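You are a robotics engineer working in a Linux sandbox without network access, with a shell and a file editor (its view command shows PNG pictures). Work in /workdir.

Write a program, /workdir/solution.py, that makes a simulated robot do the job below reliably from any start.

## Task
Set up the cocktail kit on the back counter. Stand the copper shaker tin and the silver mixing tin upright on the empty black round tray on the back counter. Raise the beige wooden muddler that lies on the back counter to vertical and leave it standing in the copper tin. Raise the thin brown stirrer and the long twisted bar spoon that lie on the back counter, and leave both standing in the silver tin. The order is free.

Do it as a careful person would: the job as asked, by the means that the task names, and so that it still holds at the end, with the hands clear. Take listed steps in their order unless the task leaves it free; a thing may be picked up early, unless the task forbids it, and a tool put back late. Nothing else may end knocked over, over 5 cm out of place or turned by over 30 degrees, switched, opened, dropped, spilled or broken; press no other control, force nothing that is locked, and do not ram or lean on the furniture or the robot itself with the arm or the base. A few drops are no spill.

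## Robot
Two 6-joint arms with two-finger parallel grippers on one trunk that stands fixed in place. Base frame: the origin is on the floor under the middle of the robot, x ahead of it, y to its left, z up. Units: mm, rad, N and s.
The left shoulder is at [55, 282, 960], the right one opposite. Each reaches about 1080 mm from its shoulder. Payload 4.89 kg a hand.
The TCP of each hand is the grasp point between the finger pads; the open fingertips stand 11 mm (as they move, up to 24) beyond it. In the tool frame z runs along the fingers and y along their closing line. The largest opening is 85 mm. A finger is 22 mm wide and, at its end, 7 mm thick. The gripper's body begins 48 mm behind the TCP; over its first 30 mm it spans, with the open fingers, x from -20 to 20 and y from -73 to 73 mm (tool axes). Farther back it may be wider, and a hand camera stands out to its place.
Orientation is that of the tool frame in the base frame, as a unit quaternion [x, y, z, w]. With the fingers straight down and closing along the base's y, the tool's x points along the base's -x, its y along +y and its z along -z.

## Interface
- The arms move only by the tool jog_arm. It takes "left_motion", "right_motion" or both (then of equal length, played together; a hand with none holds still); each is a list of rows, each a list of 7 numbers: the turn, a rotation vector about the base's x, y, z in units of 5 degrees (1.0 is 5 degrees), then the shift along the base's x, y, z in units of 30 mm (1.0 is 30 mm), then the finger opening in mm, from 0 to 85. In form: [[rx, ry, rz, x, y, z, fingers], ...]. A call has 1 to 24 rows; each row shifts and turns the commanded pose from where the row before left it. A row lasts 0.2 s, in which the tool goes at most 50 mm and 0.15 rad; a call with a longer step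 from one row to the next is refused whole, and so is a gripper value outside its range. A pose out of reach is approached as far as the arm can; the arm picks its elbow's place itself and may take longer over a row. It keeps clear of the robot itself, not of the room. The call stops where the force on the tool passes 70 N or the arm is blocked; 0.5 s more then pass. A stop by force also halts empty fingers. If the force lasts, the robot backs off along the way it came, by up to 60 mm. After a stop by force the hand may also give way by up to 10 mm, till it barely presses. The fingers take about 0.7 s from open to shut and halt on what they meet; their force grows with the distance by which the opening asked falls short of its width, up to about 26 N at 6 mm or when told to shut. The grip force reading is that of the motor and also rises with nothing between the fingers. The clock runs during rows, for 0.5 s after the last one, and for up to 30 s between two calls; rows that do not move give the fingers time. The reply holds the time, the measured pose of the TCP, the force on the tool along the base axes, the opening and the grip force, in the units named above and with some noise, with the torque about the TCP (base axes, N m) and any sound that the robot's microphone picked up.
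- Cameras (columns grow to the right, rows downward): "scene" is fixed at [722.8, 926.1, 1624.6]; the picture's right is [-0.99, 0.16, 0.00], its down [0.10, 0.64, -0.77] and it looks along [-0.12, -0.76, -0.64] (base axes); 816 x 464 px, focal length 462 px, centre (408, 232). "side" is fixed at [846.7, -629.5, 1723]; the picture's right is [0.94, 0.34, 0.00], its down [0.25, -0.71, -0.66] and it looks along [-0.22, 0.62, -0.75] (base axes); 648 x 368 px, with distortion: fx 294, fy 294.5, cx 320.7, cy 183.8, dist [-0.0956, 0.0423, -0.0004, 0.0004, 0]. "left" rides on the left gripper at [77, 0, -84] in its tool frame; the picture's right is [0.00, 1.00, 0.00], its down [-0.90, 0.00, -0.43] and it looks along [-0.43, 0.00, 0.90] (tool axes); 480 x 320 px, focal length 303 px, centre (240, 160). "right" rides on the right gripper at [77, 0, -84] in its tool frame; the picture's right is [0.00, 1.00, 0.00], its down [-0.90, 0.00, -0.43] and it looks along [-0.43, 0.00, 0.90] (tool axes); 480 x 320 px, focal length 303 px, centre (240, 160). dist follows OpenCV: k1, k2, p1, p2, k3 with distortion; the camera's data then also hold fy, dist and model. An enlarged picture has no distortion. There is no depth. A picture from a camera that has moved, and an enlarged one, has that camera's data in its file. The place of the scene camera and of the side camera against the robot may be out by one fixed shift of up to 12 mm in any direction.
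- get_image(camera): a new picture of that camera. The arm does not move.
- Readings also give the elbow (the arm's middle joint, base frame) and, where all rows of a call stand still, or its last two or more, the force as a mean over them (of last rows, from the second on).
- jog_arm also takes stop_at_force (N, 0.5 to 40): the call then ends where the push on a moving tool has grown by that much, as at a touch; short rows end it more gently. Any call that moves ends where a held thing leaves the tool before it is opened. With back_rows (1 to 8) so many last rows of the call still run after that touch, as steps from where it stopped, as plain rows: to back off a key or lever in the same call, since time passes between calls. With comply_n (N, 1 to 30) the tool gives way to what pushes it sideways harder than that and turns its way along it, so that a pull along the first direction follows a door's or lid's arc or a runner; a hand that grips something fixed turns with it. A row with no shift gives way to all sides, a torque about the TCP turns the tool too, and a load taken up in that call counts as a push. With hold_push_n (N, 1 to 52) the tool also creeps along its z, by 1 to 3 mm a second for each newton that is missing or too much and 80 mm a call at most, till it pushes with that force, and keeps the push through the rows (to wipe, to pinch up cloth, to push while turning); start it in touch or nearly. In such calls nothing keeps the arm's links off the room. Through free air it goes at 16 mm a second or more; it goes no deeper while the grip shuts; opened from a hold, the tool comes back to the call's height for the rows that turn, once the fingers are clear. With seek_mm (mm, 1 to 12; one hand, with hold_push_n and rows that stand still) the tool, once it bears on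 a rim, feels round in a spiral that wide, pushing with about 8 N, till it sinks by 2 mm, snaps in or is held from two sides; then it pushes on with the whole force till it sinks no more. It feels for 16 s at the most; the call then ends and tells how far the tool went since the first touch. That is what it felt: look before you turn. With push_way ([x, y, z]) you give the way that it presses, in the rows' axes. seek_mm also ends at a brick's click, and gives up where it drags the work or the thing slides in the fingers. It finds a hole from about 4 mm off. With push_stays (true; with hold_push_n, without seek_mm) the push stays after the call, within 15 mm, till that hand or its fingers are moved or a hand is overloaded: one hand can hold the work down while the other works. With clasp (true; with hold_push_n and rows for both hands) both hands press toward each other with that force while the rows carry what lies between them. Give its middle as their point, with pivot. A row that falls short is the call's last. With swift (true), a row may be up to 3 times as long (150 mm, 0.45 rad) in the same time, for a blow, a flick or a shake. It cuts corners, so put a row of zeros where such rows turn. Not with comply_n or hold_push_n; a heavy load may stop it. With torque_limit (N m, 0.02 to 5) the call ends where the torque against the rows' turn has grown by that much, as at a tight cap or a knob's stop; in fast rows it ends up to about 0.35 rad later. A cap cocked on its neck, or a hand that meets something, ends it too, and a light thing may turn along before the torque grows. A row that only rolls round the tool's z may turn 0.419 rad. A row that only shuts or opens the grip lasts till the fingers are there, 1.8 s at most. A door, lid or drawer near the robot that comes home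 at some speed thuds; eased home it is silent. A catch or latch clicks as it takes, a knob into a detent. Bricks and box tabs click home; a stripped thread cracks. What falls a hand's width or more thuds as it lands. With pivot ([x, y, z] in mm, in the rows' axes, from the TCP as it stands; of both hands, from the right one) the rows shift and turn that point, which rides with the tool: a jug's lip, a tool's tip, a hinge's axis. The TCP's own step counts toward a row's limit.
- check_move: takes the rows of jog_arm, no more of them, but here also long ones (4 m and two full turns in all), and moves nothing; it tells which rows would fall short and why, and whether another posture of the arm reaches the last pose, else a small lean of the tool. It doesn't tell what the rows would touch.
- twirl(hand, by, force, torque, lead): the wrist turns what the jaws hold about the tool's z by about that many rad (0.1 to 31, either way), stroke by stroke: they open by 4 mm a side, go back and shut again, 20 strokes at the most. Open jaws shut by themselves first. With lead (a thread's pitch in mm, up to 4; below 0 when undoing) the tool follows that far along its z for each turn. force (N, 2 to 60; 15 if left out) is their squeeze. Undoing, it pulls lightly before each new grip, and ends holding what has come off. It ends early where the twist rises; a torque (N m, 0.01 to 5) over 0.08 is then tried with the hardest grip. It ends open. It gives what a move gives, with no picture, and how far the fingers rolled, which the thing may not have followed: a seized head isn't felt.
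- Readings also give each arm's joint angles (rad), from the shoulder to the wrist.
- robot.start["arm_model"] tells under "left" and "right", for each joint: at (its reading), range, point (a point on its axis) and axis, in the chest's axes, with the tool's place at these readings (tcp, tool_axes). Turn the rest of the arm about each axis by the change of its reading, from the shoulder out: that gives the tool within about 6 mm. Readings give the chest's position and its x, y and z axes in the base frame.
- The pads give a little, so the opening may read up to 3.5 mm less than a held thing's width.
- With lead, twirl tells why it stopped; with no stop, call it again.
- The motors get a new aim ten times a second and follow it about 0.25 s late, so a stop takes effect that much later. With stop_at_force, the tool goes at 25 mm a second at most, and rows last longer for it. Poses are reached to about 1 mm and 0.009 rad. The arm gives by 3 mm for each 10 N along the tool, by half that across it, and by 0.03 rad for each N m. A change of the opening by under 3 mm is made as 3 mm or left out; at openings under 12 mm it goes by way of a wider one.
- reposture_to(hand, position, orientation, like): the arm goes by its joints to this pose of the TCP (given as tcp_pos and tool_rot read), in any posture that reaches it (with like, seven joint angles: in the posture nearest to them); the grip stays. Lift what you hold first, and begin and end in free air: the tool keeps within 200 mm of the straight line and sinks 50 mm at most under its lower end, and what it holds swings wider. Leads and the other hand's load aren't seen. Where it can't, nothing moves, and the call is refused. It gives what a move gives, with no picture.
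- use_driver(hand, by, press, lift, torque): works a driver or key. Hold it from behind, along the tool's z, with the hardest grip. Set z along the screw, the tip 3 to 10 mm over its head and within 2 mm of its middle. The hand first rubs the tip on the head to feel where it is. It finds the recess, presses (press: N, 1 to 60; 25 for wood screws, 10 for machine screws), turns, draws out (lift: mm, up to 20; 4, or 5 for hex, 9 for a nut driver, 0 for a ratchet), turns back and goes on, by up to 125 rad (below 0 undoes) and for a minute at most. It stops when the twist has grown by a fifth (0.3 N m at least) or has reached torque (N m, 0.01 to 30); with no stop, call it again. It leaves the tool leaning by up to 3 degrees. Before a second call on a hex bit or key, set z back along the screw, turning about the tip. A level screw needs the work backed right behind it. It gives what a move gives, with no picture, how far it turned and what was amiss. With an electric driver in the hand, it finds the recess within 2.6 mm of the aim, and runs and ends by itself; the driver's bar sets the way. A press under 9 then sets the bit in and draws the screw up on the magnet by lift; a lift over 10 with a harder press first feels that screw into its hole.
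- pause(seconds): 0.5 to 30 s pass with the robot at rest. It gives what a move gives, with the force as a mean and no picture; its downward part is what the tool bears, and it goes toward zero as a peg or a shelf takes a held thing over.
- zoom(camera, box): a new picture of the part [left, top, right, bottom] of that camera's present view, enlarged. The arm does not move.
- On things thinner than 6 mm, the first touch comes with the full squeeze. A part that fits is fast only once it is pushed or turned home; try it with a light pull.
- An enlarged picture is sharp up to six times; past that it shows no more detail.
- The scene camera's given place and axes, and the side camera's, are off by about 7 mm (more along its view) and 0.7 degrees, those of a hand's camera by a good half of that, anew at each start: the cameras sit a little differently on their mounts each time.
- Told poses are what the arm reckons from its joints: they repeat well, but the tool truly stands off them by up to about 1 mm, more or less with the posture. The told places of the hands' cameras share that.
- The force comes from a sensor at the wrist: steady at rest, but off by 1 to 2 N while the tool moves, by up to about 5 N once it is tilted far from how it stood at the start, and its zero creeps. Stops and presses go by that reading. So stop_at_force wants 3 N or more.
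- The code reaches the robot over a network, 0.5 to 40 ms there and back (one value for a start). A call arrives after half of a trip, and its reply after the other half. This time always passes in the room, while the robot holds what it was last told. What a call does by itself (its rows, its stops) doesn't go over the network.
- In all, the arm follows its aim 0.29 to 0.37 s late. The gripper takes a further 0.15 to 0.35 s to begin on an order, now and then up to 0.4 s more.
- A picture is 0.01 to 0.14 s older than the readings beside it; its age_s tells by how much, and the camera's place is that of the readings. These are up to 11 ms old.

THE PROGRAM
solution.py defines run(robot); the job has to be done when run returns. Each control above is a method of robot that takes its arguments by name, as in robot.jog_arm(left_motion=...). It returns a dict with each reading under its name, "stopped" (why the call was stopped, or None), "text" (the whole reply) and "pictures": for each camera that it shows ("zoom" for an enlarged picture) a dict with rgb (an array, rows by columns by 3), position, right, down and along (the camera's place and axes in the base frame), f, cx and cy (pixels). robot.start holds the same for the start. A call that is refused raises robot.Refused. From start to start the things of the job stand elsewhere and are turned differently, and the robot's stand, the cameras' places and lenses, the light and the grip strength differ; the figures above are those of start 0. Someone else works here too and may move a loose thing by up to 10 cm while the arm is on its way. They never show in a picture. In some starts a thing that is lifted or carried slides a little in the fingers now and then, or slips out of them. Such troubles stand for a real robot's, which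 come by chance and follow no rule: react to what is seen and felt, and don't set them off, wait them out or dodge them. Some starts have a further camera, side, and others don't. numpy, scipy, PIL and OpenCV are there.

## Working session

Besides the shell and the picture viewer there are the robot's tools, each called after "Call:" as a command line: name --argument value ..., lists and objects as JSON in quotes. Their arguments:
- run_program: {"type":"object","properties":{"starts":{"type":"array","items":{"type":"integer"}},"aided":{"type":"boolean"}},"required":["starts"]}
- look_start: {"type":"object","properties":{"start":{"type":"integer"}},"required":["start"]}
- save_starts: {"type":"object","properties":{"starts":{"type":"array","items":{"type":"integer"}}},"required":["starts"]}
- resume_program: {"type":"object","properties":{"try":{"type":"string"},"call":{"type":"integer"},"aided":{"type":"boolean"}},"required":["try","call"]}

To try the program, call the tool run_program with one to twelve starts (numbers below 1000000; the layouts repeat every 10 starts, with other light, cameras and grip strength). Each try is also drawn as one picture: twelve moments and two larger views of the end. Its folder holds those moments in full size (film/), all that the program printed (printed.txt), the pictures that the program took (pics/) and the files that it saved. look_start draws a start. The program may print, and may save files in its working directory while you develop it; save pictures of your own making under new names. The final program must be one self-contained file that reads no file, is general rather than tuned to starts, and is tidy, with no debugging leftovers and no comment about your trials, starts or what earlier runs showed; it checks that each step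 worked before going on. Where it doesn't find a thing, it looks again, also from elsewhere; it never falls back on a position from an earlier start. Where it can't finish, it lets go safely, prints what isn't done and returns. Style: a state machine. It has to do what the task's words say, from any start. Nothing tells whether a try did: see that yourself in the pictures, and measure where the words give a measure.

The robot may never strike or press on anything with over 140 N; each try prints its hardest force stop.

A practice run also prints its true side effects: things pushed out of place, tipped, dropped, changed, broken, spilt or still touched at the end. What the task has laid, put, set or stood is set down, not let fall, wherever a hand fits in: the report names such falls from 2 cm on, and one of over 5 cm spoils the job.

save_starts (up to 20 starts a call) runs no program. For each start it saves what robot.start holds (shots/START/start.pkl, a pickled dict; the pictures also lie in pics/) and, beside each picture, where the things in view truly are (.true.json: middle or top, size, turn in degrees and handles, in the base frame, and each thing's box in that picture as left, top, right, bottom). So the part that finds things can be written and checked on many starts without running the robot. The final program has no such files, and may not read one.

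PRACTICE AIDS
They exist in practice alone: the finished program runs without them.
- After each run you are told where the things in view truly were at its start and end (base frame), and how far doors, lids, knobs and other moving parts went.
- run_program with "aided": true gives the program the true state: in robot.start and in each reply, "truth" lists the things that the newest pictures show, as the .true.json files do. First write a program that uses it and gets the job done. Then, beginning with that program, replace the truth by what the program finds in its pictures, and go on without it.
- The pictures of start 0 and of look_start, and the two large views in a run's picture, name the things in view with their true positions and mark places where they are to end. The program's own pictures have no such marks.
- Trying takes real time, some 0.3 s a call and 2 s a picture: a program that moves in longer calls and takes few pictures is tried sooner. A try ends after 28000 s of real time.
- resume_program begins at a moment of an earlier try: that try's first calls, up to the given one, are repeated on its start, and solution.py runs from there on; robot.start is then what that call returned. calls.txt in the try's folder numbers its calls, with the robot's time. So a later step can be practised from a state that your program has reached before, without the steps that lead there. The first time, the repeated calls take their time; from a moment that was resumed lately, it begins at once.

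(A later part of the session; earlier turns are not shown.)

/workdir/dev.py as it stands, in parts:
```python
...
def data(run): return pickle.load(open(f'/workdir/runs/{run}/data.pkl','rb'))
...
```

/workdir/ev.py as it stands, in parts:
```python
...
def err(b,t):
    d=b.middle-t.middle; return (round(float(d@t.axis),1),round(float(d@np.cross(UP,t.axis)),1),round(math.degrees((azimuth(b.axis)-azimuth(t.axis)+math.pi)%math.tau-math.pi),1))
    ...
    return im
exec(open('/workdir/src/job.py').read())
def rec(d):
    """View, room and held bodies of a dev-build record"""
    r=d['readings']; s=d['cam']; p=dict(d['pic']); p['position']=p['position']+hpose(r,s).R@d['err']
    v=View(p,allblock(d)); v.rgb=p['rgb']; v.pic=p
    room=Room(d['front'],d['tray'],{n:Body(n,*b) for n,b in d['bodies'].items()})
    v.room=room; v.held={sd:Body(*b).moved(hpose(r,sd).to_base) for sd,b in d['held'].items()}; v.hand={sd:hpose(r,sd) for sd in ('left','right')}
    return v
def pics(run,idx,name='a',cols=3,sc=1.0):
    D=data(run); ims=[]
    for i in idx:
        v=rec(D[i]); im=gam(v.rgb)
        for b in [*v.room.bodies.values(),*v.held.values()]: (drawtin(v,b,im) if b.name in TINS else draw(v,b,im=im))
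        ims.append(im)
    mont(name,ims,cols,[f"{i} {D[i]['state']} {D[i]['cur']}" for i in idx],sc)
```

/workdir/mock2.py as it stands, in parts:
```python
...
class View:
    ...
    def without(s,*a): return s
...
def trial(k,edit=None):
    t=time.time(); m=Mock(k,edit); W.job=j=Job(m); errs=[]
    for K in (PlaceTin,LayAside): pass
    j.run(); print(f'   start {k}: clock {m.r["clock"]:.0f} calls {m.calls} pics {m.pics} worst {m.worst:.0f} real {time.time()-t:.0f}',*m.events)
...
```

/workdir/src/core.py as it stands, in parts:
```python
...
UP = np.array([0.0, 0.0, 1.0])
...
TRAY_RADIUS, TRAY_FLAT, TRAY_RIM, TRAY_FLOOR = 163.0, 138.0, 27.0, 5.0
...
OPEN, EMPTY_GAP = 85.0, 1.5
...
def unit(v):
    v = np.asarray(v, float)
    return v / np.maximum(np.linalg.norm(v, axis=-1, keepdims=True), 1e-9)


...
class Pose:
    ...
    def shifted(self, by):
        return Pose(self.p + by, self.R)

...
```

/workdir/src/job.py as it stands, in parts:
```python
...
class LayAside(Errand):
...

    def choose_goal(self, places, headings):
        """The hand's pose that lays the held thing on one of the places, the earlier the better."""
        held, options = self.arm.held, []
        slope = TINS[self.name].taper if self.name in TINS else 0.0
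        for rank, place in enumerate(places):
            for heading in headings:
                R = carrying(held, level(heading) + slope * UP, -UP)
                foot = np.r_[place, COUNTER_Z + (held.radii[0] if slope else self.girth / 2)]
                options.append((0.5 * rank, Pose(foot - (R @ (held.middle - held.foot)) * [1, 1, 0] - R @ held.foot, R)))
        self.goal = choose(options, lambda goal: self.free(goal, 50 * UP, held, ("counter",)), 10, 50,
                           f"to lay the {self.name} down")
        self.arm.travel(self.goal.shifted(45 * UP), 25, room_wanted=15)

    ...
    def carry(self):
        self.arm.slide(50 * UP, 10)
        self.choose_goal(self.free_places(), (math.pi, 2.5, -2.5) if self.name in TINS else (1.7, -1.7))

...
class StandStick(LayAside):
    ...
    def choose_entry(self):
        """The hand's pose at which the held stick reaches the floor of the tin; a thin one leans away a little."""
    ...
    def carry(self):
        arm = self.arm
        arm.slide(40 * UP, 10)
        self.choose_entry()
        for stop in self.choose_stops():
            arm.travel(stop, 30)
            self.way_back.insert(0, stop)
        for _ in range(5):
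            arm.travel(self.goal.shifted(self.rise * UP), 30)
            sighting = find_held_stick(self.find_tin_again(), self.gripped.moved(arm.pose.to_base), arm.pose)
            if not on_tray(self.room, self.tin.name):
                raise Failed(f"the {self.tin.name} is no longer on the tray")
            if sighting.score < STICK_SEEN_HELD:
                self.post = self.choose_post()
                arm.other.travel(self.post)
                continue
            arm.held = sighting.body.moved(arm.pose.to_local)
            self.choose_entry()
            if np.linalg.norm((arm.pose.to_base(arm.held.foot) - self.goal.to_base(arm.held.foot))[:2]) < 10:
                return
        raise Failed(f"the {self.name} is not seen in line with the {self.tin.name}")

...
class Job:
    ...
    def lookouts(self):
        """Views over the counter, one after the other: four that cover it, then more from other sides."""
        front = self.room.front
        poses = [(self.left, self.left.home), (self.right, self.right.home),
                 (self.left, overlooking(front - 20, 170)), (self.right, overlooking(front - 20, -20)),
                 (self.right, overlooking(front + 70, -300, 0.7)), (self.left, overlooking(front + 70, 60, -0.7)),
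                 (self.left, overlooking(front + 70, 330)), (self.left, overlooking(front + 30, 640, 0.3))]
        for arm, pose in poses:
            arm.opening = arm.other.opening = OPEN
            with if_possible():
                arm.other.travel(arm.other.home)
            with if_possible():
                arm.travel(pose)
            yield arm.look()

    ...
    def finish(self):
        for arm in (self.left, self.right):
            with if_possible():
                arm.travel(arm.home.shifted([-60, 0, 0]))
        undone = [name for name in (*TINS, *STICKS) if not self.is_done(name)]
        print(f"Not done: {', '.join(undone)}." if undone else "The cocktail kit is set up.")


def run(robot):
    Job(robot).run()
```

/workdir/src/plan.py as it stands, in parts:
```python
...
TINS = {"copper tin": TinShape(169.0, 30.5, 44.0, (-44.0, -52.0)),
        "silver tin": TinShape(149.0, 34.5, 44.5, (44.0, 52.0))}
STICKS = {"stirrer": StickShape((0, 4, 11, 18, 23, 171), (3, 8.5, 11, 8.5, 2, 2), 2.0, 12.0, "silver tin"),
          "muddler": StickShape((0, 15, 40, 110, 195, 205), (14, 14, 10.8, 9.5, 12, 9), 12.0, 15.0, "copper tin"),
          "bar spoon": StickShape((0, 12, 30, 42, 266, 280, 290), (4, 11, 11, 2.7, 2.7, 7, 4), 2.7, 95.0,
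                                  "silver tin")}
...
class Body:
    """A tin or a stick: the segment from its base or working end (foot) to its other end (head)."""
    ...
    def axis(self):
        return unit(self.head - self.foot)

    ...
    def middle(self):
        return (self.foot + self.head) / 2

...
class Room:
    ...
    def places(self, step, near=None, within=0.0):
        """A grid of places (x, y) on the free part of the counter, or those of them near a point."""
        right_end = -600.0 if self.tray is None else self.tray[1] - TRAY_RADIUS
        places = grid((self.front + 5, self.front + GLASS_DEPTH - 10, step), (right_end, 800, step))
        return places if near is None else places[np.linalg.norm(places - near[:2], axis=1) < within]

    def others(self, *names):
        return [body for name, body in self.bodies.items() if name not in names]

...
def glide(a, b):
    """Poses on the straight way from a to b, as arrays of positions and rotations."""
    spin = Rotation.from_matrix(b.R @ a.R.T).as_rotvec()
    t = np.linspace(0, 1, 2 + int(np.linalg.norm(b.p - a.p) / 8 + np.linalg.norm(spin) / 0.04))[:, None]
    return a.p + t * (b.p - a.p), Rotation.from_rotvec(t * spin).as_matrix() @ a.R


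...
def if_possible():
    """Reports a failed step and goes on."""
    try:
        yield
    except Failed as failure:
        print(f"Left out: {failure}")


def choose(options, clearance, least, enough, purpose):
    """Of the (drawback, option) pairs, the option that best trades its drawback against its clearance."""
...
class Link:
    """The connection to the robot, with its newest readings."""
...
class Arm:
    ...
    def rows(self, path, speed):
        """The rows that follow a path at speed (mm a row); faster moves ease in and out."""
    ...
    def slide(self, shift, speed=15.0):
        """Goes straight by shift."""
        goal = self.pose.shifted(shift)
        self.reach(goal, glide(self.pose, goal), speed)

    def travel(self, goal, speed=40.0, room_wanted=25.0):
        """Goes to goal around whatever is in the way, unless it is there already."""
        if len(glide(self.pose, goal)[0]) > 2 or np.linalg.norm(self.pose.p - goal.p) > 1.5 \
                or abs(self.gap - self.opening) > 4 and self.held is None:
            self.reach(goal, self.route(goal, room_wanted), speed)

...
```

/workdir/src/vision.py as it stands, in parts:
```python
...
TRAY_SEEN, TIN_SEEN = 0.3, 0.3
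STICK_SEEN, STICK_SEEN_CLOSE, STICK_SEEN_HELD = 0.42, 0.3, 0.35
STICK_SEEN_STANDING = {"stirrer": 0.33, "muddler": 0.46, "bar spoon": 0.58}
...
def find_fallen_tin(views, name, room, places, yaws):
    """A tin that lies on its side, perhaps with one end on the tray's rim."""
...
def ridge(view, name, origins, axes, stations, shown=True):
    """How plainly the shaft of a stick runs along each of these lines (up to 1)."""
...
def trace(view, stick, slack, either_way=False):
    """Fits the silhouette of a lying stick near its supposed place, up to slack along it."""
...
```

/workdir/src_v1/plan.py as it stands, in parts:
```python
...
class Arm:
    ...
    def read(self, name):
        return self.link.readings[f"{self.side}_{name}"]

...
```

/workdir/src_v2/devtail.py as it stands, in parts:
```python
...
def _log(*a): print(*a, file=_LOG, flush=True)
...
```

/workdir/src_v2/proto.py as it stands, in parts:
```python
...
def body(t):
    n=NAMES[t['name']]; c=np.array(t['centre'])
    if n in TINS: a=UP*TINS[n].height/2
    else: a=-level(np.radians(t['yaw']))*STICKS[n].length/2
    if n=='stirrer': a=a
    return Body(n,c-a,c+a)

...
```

View /workdir/runs/010_start22/film.png

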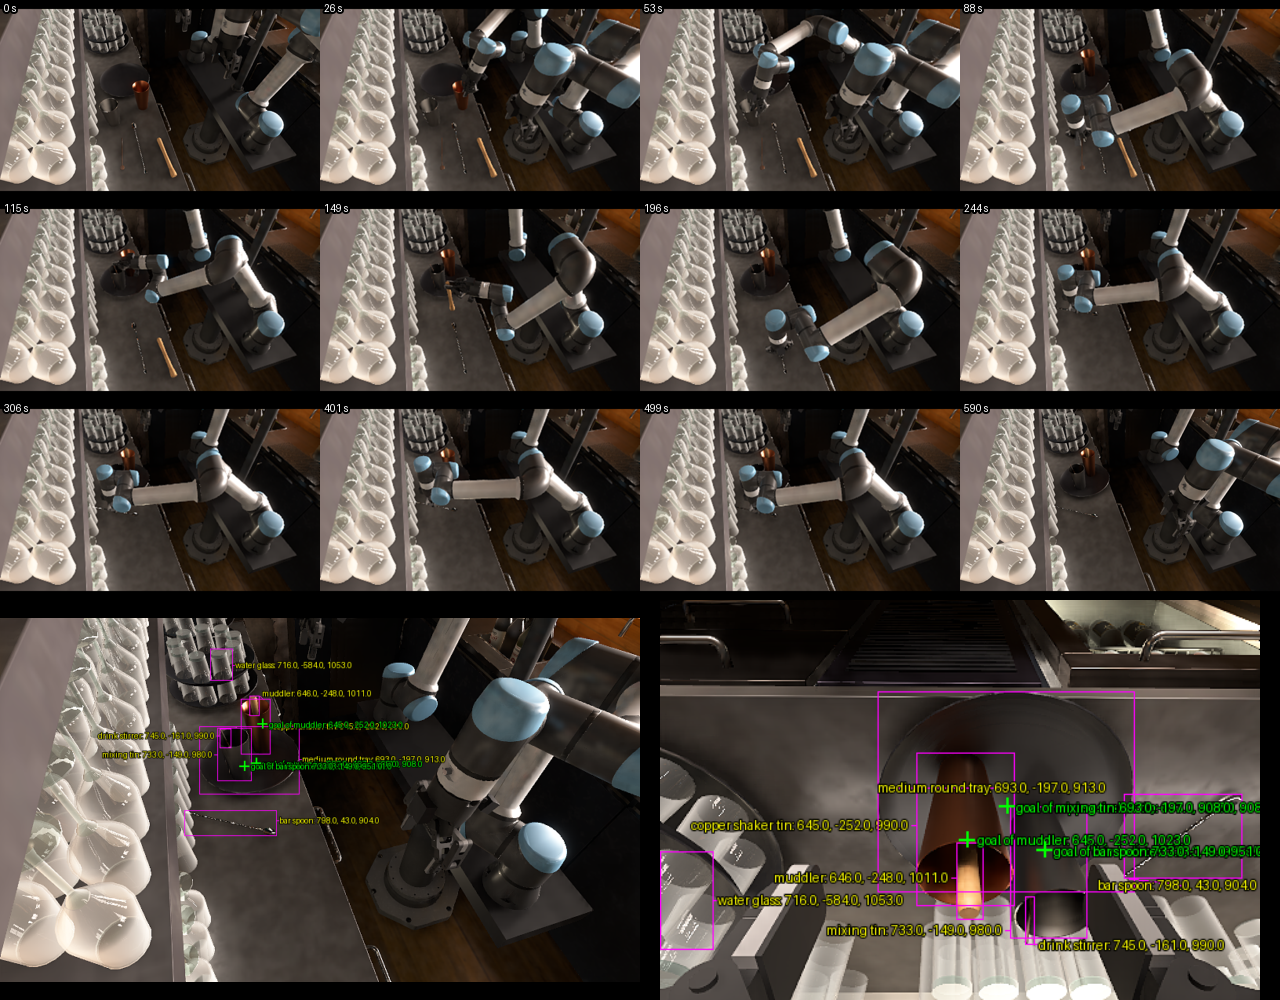

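```bash
cd /workdir; for s in 21 27 28 30 31; do echo "#### $s"; grep -v "find_lying\|find_stick_in_tin" runs/010_start$s/log.txt | grep -B6 -A0 FAILED | cut -c1-150; done; echo; grep -A45 "FAILED the copper" runs/010_start28/log.txt | grep -v find_lying | cut -c1-140; grep -A45 "FAILED the stirrer" runs/010_start30/log.txt | grep "find_stick_on"; grep "find_stick_on" runs/010_start30/log.txt | head -3
```

```text
#### 21
  88.3 l 3  [712.7, 248.6, 925.0] F [0.3, -0.7, 1.0] gap 14.3   
  89.8 l 3  [713.0, 248.6, 925.0] F [1.4, -0.5, 3.8] gap 10.8   
  92.1 l 3  [712.8, 248.6, 924.9] F [-0.3, 0.1, 3.1] gap 3.8   
  98.2 l 3  [712.7, 248.6, 924.9] F [-0.4, -0.3, 3.3] gap 3.8   
== CARRY ('StandStick', 'stirrer', 'left')
  100.4 l 5  [712.7, 248.6, 964.5] F [0.1, -0.1, 0.2] gap 0.0 stopped in row 5 (left hand): the held thing left the tool; the commanded pose is now th
FAILED the stirrer slipped out of the fingers
--
  239.6 l 3  [660.8, 298.5, 925.2] F [-0.6, 0.1, 0.8] gap 14.0   
  241.3 l 3  [661.1, 298.4, 925.1] F [1.2, 0.2, 3.3] gap 10.5   
  243.2 l 3  [660.8, 298.4, 925.1] F [0.2, 0.0, 3.7] gap 5.9   
  244.8 l 3  [660.8, 298.4, 925.0] F [-0.4, 0.0, 0.5] gap 3.8   
== CARRY ('StandStick', 'bar spoon', 'left')
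  246.3 l 5  [660.6, 298.2, 964.3] F [0.1, -0.1, 0.2] gap 0.0 stopped in row 5 (left hand): the held thing left the tool; the commanded pose is now th
FAILED the bar spoon slipped out of the fingers
#### 27
      find_standing_tin 0.57/1.0 cop [597, -18, 900]->[597, -18, 1069] 0.1s
      find_again cop [597, -18, 900]->[597, -18, 1069]
  26.7 r 2  [581.0, 24.7, 1110.5] F [1.0, -0.2, 0.3] gap 36.5   
  pic 7 right
      find_standing_tin 0.54/1.0 cop [643, 59, 900]->[643, 59, 1069] 0.1s
      find_again cop [643, 59, 900]->[643, 59, 1069]
FAILED the copper tin has been moved
--
  159.4 r 7 feel [738.1, 57.2, 1038.5] F [0.1, 0.1, 0.1] gap 36.5   
  161.3 r 3  [738.2, 57.2, 1038.6] F [0.9, 0.1, 0.1] gap 6.0   
== CARRY ('PlaceTin', 'silver tin', 'right')
  163.6 r 8  [738.4, 57.5, 1100.0] F [0.0, -0.8, -3.1] gap 4.8   
  pic 27 right
      find_held_tin 0.52/1.0 sil [752, 28, 939]->[754, 17, 1088] 0.4s
FAILED the silver tin has slid in the fingers
--
  284.2 l 3  [659.4, 349.2, 924.0] F [1.4, -0.3, 3.0] gap 14.4   
  285.9 l 3  [659.3, 349.1, 924.0] F [-0.1, -0.6, 3.3] gap 8.4   
  287.6 l 3  [658.6, 349.1, 923.9] F [-1.4, -0.3, 3.4] gap 6.0   
  289.3 l 3  [658.6, 349.0, 923.9] F [-0.2, -0.3, 0.2] gap 4.1   
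== CARRY ('StandStick', 'bar spoon', 'left')
  291.3 l 5  [658.5, 349.2, 963.7] F [-0.2, -0.3, -0.3] gap 0.0 stopped in row 5 (left hand): the held thing left the tool; the commanded pose is now 
FAILED the bar spoon slipped out of the fingers
#### 28
  24.9 r 3  [625.2, 99.9, 1057.8] F [0.0, -0.9, 0.1] gap 7.6   
== CARRY ('PlaceTin', 'copper tin', 'right')
  27.1 r 8  [625.4, 99.9, 1119.8] F [-0.3, -0.7, -3.1] gap 7.6   
  pic 8 right
      find_held_tin 0.49/1.0 cop [642, 63, 961]->[640, 63, 1130] 0.3s
  29.1 r 18  [632.9, -4.1, 1119.9] F [0.0, -0.3, -1.2] gap 0.0 stopped in row 6 (right hand): the held thing left the tool; the commanded pose is now 
FAILED the copper tin slipped out of the fingers
#### 30
      find_again sil [766, -145, 905]->[766, -145, 1054]
== CHOOSE None
== APPROACH ('StandStick', 'stirrer', 'left')
  76.0 r 13  [737.2, -311.6, 1308.5] F [3.6, 1.5, 0.9] gap 36.5   
  80.2 l 17  [825.8, 210.7, 1013.2] F [0.6, 0.6, 1.0] gap 85.1   
  pic 17 left
FAILED the stirrer is not seen where it should be
#### 31
  193.3 l 3  [661.9, 297.8, 924.3] F [1.0, 0.1, 3.1] gap 10.5   
  195.6 l 3  [661.9, 297.8, 924.2] F [0.7, 0.2, 3.0] gap 6.9   
  197.2 l 3  [660.9, 297.9, 924.2] F [0.7, -0.2, 2.7] gap 3.9   
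== CARRY ('StandStick', 'bar spoon', 'left')
  198.9 l 5  [661.2, 297.9, 964.0] F [0.1, 0.0, -0.9] gap 3.9   
  201.2 l 24  [658.9, 176.0, 1025.5] F [-0.5, -2.0, -0.6] gap 0.0 stopped in row 9 (left hand): the held thing left the tool; the commanded pose is no
FAILED the bar spoon slipped out of the fingers

FAILED the copper tin slipped out of the fingers
== RECOVER ('PlaceTin', 'copper tin', 'right')
  31.6 r 9  [632.9, -4.2, 1210.4] F [-0.2, -0.7, -1.2] gap 0.0   
== SURVEY None
  34.2 r 9  [527.3, -259.5, 1239.4] F [-0.4, 0.0, -0.6] gap 85.2   
  pic 9 left
  pic 10 right
  36.9 l 10  [526.8, 170.1, 1239.9] F [-0.6, -0.2, 0.1] gap 85.2   
  pic 11 left
  39.6 l 10  [526.2, 460.6, 1239.9] F [-0.8, -0.2, 0.2] gap 85.2   
  41.9 r 8  [527.3, -19.9, 1240.6] F [-0.3, -0.8, -0.5] gap 85.2   
  pic 12 right
      find_tray [ 713.25 -270.25]
      find_standing_tin 0.00/1.0 None 0.5s
      find_fallen_tin 0.00/1.0 None 6.3s
      find_standing_tin 0.49/1.0 sil [809, -6, 900]->[809, -6, 1049] 0.4s
      find_stick_on_counter 0.48/1.0 mud [551, -407, 912]->[545, -202, 912] 0.7s
      find_stick_on_counter 0.66/1.0 bar [571, 409, 903]->[779, 610, 903] 0.9s
      find_stick_on_counter 0.70/1.0 sti [831, 338, 902]->[660, 326, 902] 0.7s
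  53.9 r 10  [616.5, -300.1, 1239.9] F [0.0, -0.3, -0.7] gap 85.2   
  pic 13 right
  56.2 r 8  [527.1, -259.9, 1239.5] F [-0.1, -0.3, -0.4] gap 85.2   
  59.4 l 13  [618.1, 59.3, 1239.6] F [-0.4, 1.0, -0.3] gap 85.2   
  pic 14 left
      find_tray [ 714.   -271.25]
      find_standing_tin 0.00/1.0 None 0.7s
      find_fallen_tin 0.47/1.0 cop [675, 59, 930]->[607, 214, 944] 9.6s
      find_standing_tin 0.53/1.0 sil [809, -5, 900]->[809, -5, 1049] 0.6s
      find_stick_on_counter 0.80/1.0 mud [730, 396, 912]->[674, 199, 912] 0.8s
      find_stick_on_counter 0.79/1.0 bar [609, 276, 903]->[637, 564, 903] 1.0s
      find_stick_on_counter 0.73/1.0 sti [880, 364, 902]->[823, 203, 902] 0.7s
      find_stick_on_counter 0.78/1.0 mud [730, 397, 912]->[674, 199, 912] 1.0s
      find_stick_on_counter 0.77/1.0 bar [610, 276, 903]->[637, 565, 903] 1.8s
      find_stick_on_counter 0.74/1.0 sti [879, 361, 902]->[822, 200, 902] 0.7s
```

```bash
cd /workdir; python3 - <<'E'
from ev import *
pics('010_start28',[9,10,11,12,13,14],'a',3,0.9)
pics('010_start30',[17,18,20,22,23,24],'b',3,0.9)
E
grep -A75 "FAILED the copper" runs/010_start28/log.txt | grep -v find_lying | cut -c1-140 | tail -28;  grep -A60 "FAILED the stirrer" runs/010_start30/log.txt | grep -v find_lying | cut -c1-140 | tail -30
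```

```text
      find_stick_on_counter 0.70/1.0 sti [831, 338, 902]->[660, 326, 902] 0.7s
  53.9 r 10  [616.5, -300.1, 1239.9] F [0.0, -0.3, -0.7] gap 85.2   
  pic 13 right
  56.2 r 8  [527.1, -259.9, 1239.5] F [-0.1, -0.3, -0.4] gap 85.2   
  59.4 l 13  [618.1, 59.3, 1239.6] F [-0.4, 1.0, -0.3] gap 85.2   
  pic 14 left
      find_tray [ 714.   -271.25]
      find_standing_tin 0.00/1.0 None 0.7s
      find_fallen_tin 0.47/1.0 cop [675, 59, 930]->[607, 214, 944] 9.6s
      find_standing_tin 0.53/1.0 sil [809, -5, 900]->[809, -5, 1049] 0.6s
      find_stick_on_counter 0.62/1.0 mud [565, 305, 912]->[725, 177, 912] 1.1s
      find_stick_on_counter 0.66/1.0 bar [571, 409, 903]->[780, 611, 903] 1.4s
      find_stick_on_counter 0.71/1.0 sti [838, 334, 902]->[667, 321, 902] 1.0s
== CHOOSE None
== APPROACH ('PlaceTin', 'copper tin', 'right')
  78.1 l 13  [526.3, 459.9, 1240.1] F [0.5, -0.4, 0.0] gap 85.2   
  83.6 r 21  [532.2, 266.2, 940.8] F [-1.4, -0.3, -1.4] gap 85.2   
  pic 15 right
      find_fallen_tin 0.50/1.0 cop [678, 60, 932]->[611, 214, 946] 0.4s
      find_again cop [678, 60, 932]->[611, 214, 946]
  86.5 r 2  [552.9, 233.4, 940.1] F [-1.5, -0.1, -1.6] gap 36.8   
  pic 16 right
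      find_fallen_tin 0.50/1.0 cop [679, 60, 930]->[611, 214, 945] 0.3s
      find_again cop [679, 60, 930]->[611, 214, 945]
== GRASP ('PlaceTin', 'copper tin', 'right')
  89.5 r 7 feel [578.2, 187.9, 937.8] F [-1.1, -0.3, -1.0] gap 36.8   
  91.4 r 3  [577.6, 187.8, 937.5] F [-0.7, -0.7, -1.2] gap 10.3   
== CARRY ('PlaceTin', 'copper tin', 'right')
      find_stick_on_counter 0.73/1.0 sti [880, 364, 902]->[823, 203, 902] 0.7s
== CHOOSE None
== APPROACH ('StandStick', 'stirrer', 'left')
  105.7 r 14  [734.4, -311.1, 1308.5] F [2.9, 2.1, 1.0] gap 85.1   
  109.7 l 17  [826.7, 213.9, 1013.6] F [0.3, 0.5, 0.3] gap 85.1   
  pic 22 left
      find_again sti [883, 366, 902]->[827, 205, 902]
  111.4 l 5  [830.8, 216.2, 963.4] F [0.7, 1.1, 1.2] gap 26.2   
  pic 23 left
      find_again sti [885, 369, 902]->[828, 208, 902]
== GRASP ('StandStick', 'stirrer', 'left')
  113.4 l 5 feel [830.7, 216.5, 930.9] F [-0.3, 0.5, 0.8] gap 26.2   
  115.7 l 9 feel [830.9, 216.4, 923.8] F [-0.1, 0.5, 1.0] gap 26.2 stopped in row 9 (left hand): the force on the tool changed by as much as
  117.3 l 3  [830.9, 216.4, 924.1] F [-0.2, 0.2, 1.6] gap 18.2   
  118.7 l 3  [831.0, 216.3, 924.2] F [1.2, 0.0, 3.2] gap 14.1   
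  120.2 l 3  [830.7, 216.5, 924.2] F [-0.4, 0.4, 1.2] gap 9.6   
  121.8 l 3  [831.3, 216.3, 924.2] F [1.3, -0.1, 3.1] gap 6.4   
  123.4 l 3  [831.3, 216.2, 924.1] F [0.1, 0.4, 0.4] gap 3.8   
== CARRY ('StandStick', 'stirrer', 'left')
  125.0 l 5  [830.8, 216.1, 964.2] F [0.4, 0.7, 0.2] gap 3.8   
  129.5 l 19  [768.2, 84.4, 1108.0] F [0.6, 0.8, -0.9] gap 3.8   
  131.7 l 8  [767.7, 84.9, 1267.7] F [-1.3, 0.1, -1.6] gap 3.8   
  134.3 l 10  [764.6, -146.1, 1270.3] F [-0.3, 0.8, -0.5] gap 3.8   
  pic 24 right
      find_standing_tin 0.53/1.0 sil [763, -145, 905]->[763, -145, 1054] 0.1s
      find_again sil [763, -145, 905]->[763, -145, 1054]
      find_held_stick 0.65/1.0 sti [752, -139, 1110]->[786, -158, 1276] 0.1s
== SET_DOWN ('StandStick', 'stirrer', 'left')
  135.4 l 1  [759.6, -142.8, 1273.3] F [-0.1, 0.5, -0.8] gap 3.8   
  143.1 l 22 feel [759.3, -142.9, 1100.0] F [-1.1, 0.2, -0.1] gap 3.8   
```

View /workdir/v/a.png

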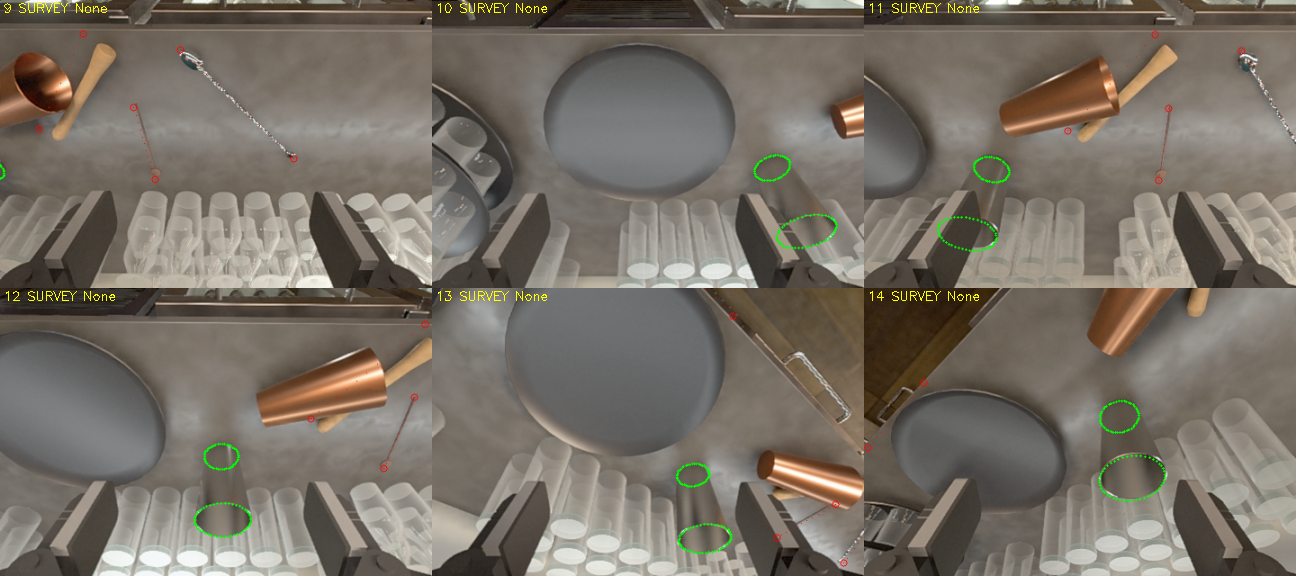

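View /workdir/v/b.png

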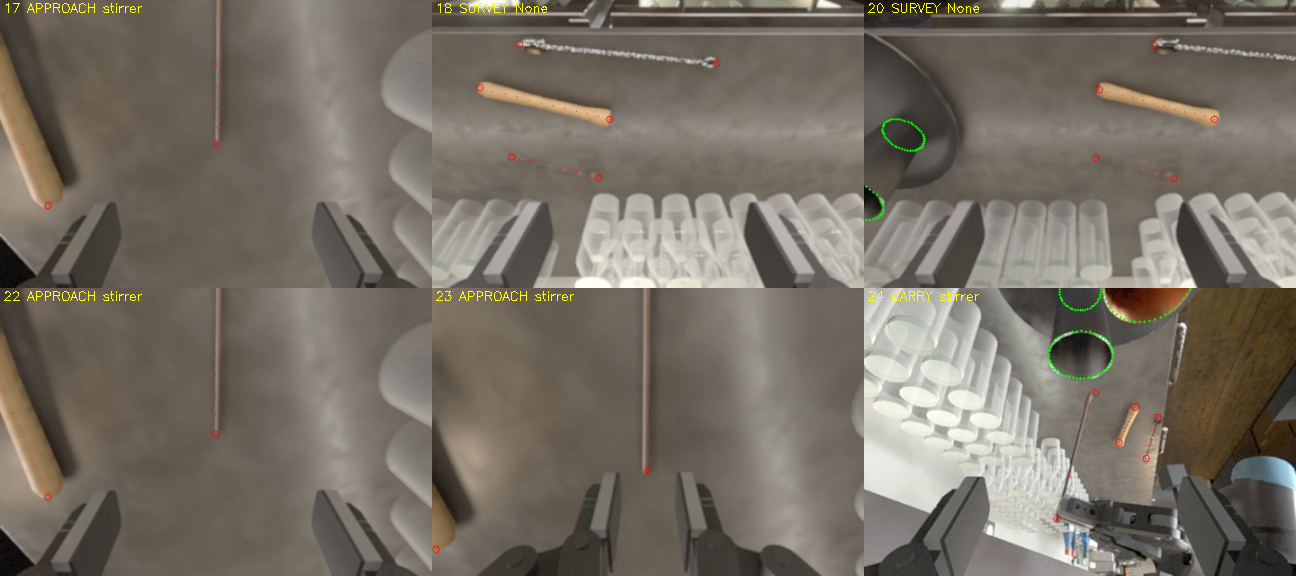

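```bash
cd /workdir; cat > t11.py <<'E'
from ev import *
import glob
R={}
for run in sorted(glob.glob('runs/008_*')+glob.glob('runs/01*')):
    try: D=data(run[5:])
    except FileNotFoundError: continue
    for i,d in enumerate(D):
        if d['state']=='APPROACH' and d['cur'] in STICKS:
            v=rec(d); n=d['cur']; room=v.room; b=room.bodies[n]
            w=v.without(room.others(n), room.front if STICKS[n].thin else None)
            r=trace(w,b,30); p=ridge(w,n,r.body.foot[None],r.body.axis[None],np.arange(25,STICKS[n].length-5,4))[0]
            near=v.hand[d['cam']].p[2]<990
            R.setdefault((n,near),[]).append((round(r.score,2),round(p,2),run[-2:],i,err(r.body,b)))
for k in sorted(R):
    L=sorted(R[k]); print(k,len(L),'median',L[len(L)//2][0]); 
    for l in L[:5]: print('    ',*l)
    print('    along',np.percentile([l[4][0] for l in L],[0,10,50,90,100]).round(1),'across',np.percentile([l[4][1] for l in L],[0,10,50,90,100]).round(1))
E
python3 t11.py
python3 - <<'E'
from ev import *
D=data('010_start28')
for i in (9,11,12,13,14):
    v=rec(D[i]); room=v.room; t=time.time()
    r=find_fallen_tin([v],'copper tin',room,room.places(14,v.eye,450),np.arange(0,math.tau,0.21)); print(i,round(r.score,2),r.body and (r.body.foot.round(),r.body.head.round()),round(time.time()-t,1))
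E
```

```text
('bar spoon', np.False_) 39 median 0.65
     0.57 0.84 22 30 (11.0, 8.1, 0.1)
     0.57 0.84 22 67 (-0.0, 7.8, 0.1)
     0.57 0.85 22 61 (-0.0, -0.1, -0.0)
     0.58 0.84 22 42 (0.0, 8.5, -0.1)
     0.58 0.84 22 48 (-0.0, 7.9, 0.1)
    along [-9.  -6.  -3.   0.2 11. ] across [-4.4 -3.5  0.5  7.9  8.5]
('bar spoon', np.True_) 37 median 0.66
     0.52 0.82 22 69 (2.0, 0.3, -0.2)
     0.54 0.81 22 31 (2.0, 0.2, -0.1)
     0.55 0.81 22 62 (4.0, 0.4, 0.1)
     0.55 0.82 22 37 (-0.0, 0.0, -0.1)
     0.56 0.81 22 55 (-3.0, 0.0, 0.0)
    along [-8.  -7.4 -1.   2.  19. ] across [-1.1 -0.5  0.   0.5  1.1]
('muddler', np.False_) 25 median 0.73
     0.64 0.82 25 20 (-0.0, 0.8, 1.2)
     0.67 0.82 11 20 (-1.0, -2.2, -0.7)
     0.69 0.83 15 20 (-0.0, 0.3, 0.8)
     0.69 0.84 24 20 (2.0, 2.1, -0.1)
     0.69 0.84 26 20 (1.0, 0.6, -0.4)
    along [-3.  -1.   2.   4.6  7. ] across [-3.2 -2.3 -0.1  2.5  5.5]
('muddler', np.True_) 24 median 0.7
     0.64 0.84 24 21 (1.0, 0.1, -0.3)
     0.66 0.81 25 21 (-0.0, 1.0, -0.9)
     0.66 0.84 26 21 (-0.0, -0.1, 0.1)
     0.67 0.82 11 21 (2.0, -1.0, 0.4)
     0.67 0.83 31 21 (-0.0, -0.3, 0.1)
    along [-1.  0.  0.  1.  2.] across [-1.  -0.3  0.   0.4  1. ]
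('stirrer', np.False_) 24 median 0.57
     0.29 0.81 30 17 (-5.0, 2.6, -0.0)
     0.33 0.81 30 22 (-3.0, 2.5, 0.2)
     0.36 0.83 22 16 (-12.0, 3.5, 0.1)
     0.41 0.83 20 17 (-1.0, -4.0, -0.7)
     0.46 0.84 12 16 (-0.0, -0.7, -0.1)
    along [-12.   -4.4  -1.5   1.4   2. ] across [-4.  -2.2  0.   3.4  7.2]
('stirrer', np.True_) 23 median 0.58
     0.31 0.83 30 23 (-3.0, 0.2, -0.1)
     0.44 0.84 12 17 (-0.0, 0.1, -0.0)
     0.47 0.86 21 23 (-0.0, -0.1, -0.1)
     0.49 0.84 20 18 (-0.0, -0.2, 0.2)
     0.49 0.85 16 23 (-0.0, 0.2, -0.1)
    along [-3. -1.  0. -0.  3.] across [-0.7 -0.4 -0.2  0.3  0.3]
9 0.56 (array([667.,  65., 934.]), array([602., 221., 947.])) 1.1
11 0.0 None 1.1
12 0.39 (array([602., 208., 948.]), array([647.,  45., 948.])) 1.2
13 0.38 (array([ 585.,   11., 1001.]), array([576., 173., 954.])) 0.9
14 0.46 (array([506.,  56., 929.]), array([661., 107., 974.])) 1.4
```

```bash
cd /workdir
cat > edit.py <<'E'
def sub(f,a,b):
    s=open(f).read(); assert s.count(a)==1,(f,a,s.count(a)); open(f,'w').write(s.replace(a,b))
def between(f,a,b,new):
    s=open(f).read(); assert s.count(a)==1,(a,s.count(a)); i=s.index(a); j=s.index(b,i); open(f,'w').write(s[:i]+new+s[j:])
V='src/vision.py'; J='src/job.py'; P='src/plan.py'; C='src/core.py'
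E
python3 - <<'E'
from edit import *
sub(V,'STICK_SEEN_HELD = 0.42, 0.3, 0.35','STICK_SEEN_HELD = 0.42, 0.18, 0.35')
sub(J,'''        for arm, pose in poses:
            arm.opening = arm.other.opening = OPEN
            with if_possible():
                arm.other.travel(arm.other.home)
            with if_possible():
                arm.travel(pose)
''','''        for arm in (self.left, self.right):
            arm.opening = OPEN
            with if_possible():
                arm.travel(arm.home)
        for arm, pose in poses:
            with if_possible():
                arm.other.travel(arm.other.home)
                arm.travel(pose)
''')
sub(J,'''    def choose_goal(self, places, headings):''','''    def lift(self):
        """Lifts the held thing, after drawing it out from between its neighbours if need be."""
        arm, along = self.arm, unit(self.body.axis * [1, 1, 0])
        on_the_tray = np.linalg.norm(self.body.middle[:2] - self.room.tray) < TRAY_RADIUS
        skip = ("counter", "tray") if on_the_tray else ("counter",)

        def clearance(shift):
            drawn = arm.pose.shifted(shift)
            free = arm.clearance(glide(arm.pose, drawn), self.opening, arm.held, skip)
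            return self.free(drawn, 45 * UP, arm.held, skip) if free.min() > min(free[0], 4) - 2 else -math.inf

        options = [(weight * abs(distance), distance * way) for distance in range(-200, 201, 20)
                   for way, weight in ((along, 0.05), (np.cross(UP, along), 0.15))]
        shift = choose(options, clearance, -math.inf, 4, f"to lift the {self.name}")
        if shift.any():
            arm.slide(3 * UP)
            arm.slide(shift, 8)
        arm.slide(45 * UP, 10)

    def choose_goal(self, places, headings):''')
sub(J,'''        self.arm.slide(50 * UP, 10)
''','''        self.lift()
''')
sub(J,'''        arm.slide(40 * UP, 10)
        self.choose_entry()''','''        self.lift()
        self.choose_entry()''')
E
cat > src/faulttail.py <<'E'

# ---- FAULT INJECTION (practice only)
_F = dict(rng=None, left={}, errand=None)
_P = {"copper tin": PT, "silver tin": PT, "stirrer": PS, "muddler": PS, "bar spoon": PS}
_jog2 = Link.jog
def jog(self, side, rows, **o):
    j, state = _JOB
    if _F['rng'] is None:
        _F['rng'] = np.random.default_rng(int(self.robot.start['pictures']['left']['rgb'].sum()) + SEED)
        _F['left'] = {n: int(_F['rng'].integers(4, 30 if n in TINS else 46)) if _F['rng'].random() < p else None for n, p in _P.items()}
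        _log('faults', _F['left'])
    e = j and j.errand
    if e and state == 'CARRY' and side == e.arm.side and e.arm.holding and _F['left'][e.name] is not None:
        k = _F['left'][e.name]
        if k >= len(rows):
            _F['left'][e.name] -= len(rows)
        else:
            _F['left'][e.name] = None
            gap = e.arm.gap
            if k: _jog2(self, side, rows[:k], **o)
            _log('INJECT drop', e.name)
            _jog2(self, side, [[0.0] * 6 + [gap + 14]] * 4)
            _jog2(self, side, [[0.0] * 6 + [0.0]] * 3)
            return 'dropped'
    return _jog2(self, side, rows, **o)
Link.jog = jog
E
cat > build.sh <<'E'
#!/bin/bash
# build.sh [dev | fault PT PS SEED]
cd /workdir; cat src/core.py src/plan.py src/vision.py src/job.py > solution.py
[ -n "$1" ] && cat src/devtail.py >> solution.py
[ "$1" = fault ] && { echo "PT, PS, SEED = $2, $3, $4" >> solution.py; cat src/faulttail.py >> solution.py; }
python3 -m py_compile solution.py && wc -l solution.py
E
cat > m1.py <<'E'
from mock2 import *
def put(name,foot,head):
    def e(room): room.bodies[name]=Body(name,np.array(foot,float),np.array(head,float))
    return e
trial(2,put('bar spoon',[671,250,903],[923,105,903]))
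trial(2,put('bar spoon',[923,105,903],[671,250,903]))
trial(2,put('stirrer',[790,300,902],[930,200,902]))
trial(2,put('stirrer',[930,200,902],[790,300,902]))
trial(1); trial(0)
E
python3 m1.py; ./build.sh fault 0.7 0.5 0
```

```text
The cocktail kit is set up.
   start 2: clock 224 calls 106 pics 33 worst 3 real 8 cop@0 sil@0 sti@1 mud@-0 bar@-0 bar@-0
The cocktail kit is set up.
   start 2: clock 199 calls 91 pics 30 worst 3 real 6 cop@0 sil@0 sti@1 mud@-0 bar@0
The cocktail kit is set up.
   start 2: clock 224 calls 106 pics 33 worst 3 real 6 cop@0 sil@0 sti@0 sti@1 mud@-0 bar@0
The cocktail kit is set up.
   start 2: clock 226 calls 106 pics 33 worst 3 real 5 cop@0 sil@0 sti@0 sti@1 mud@-0 bar@-0
The cocktail kit is set up.
   start 1: clock 197 calls 87 pics 30 worst 3 real 5 cop@0 sil@0 sti@1 mud@-0 bar@0
The cocktail kit is set up.
   start 0: clock 192 calls 87 pics 30 worst 3 real 5 cop@0 sil@0 sti@1 mud@0 bar@-0
1658 solution.py
```

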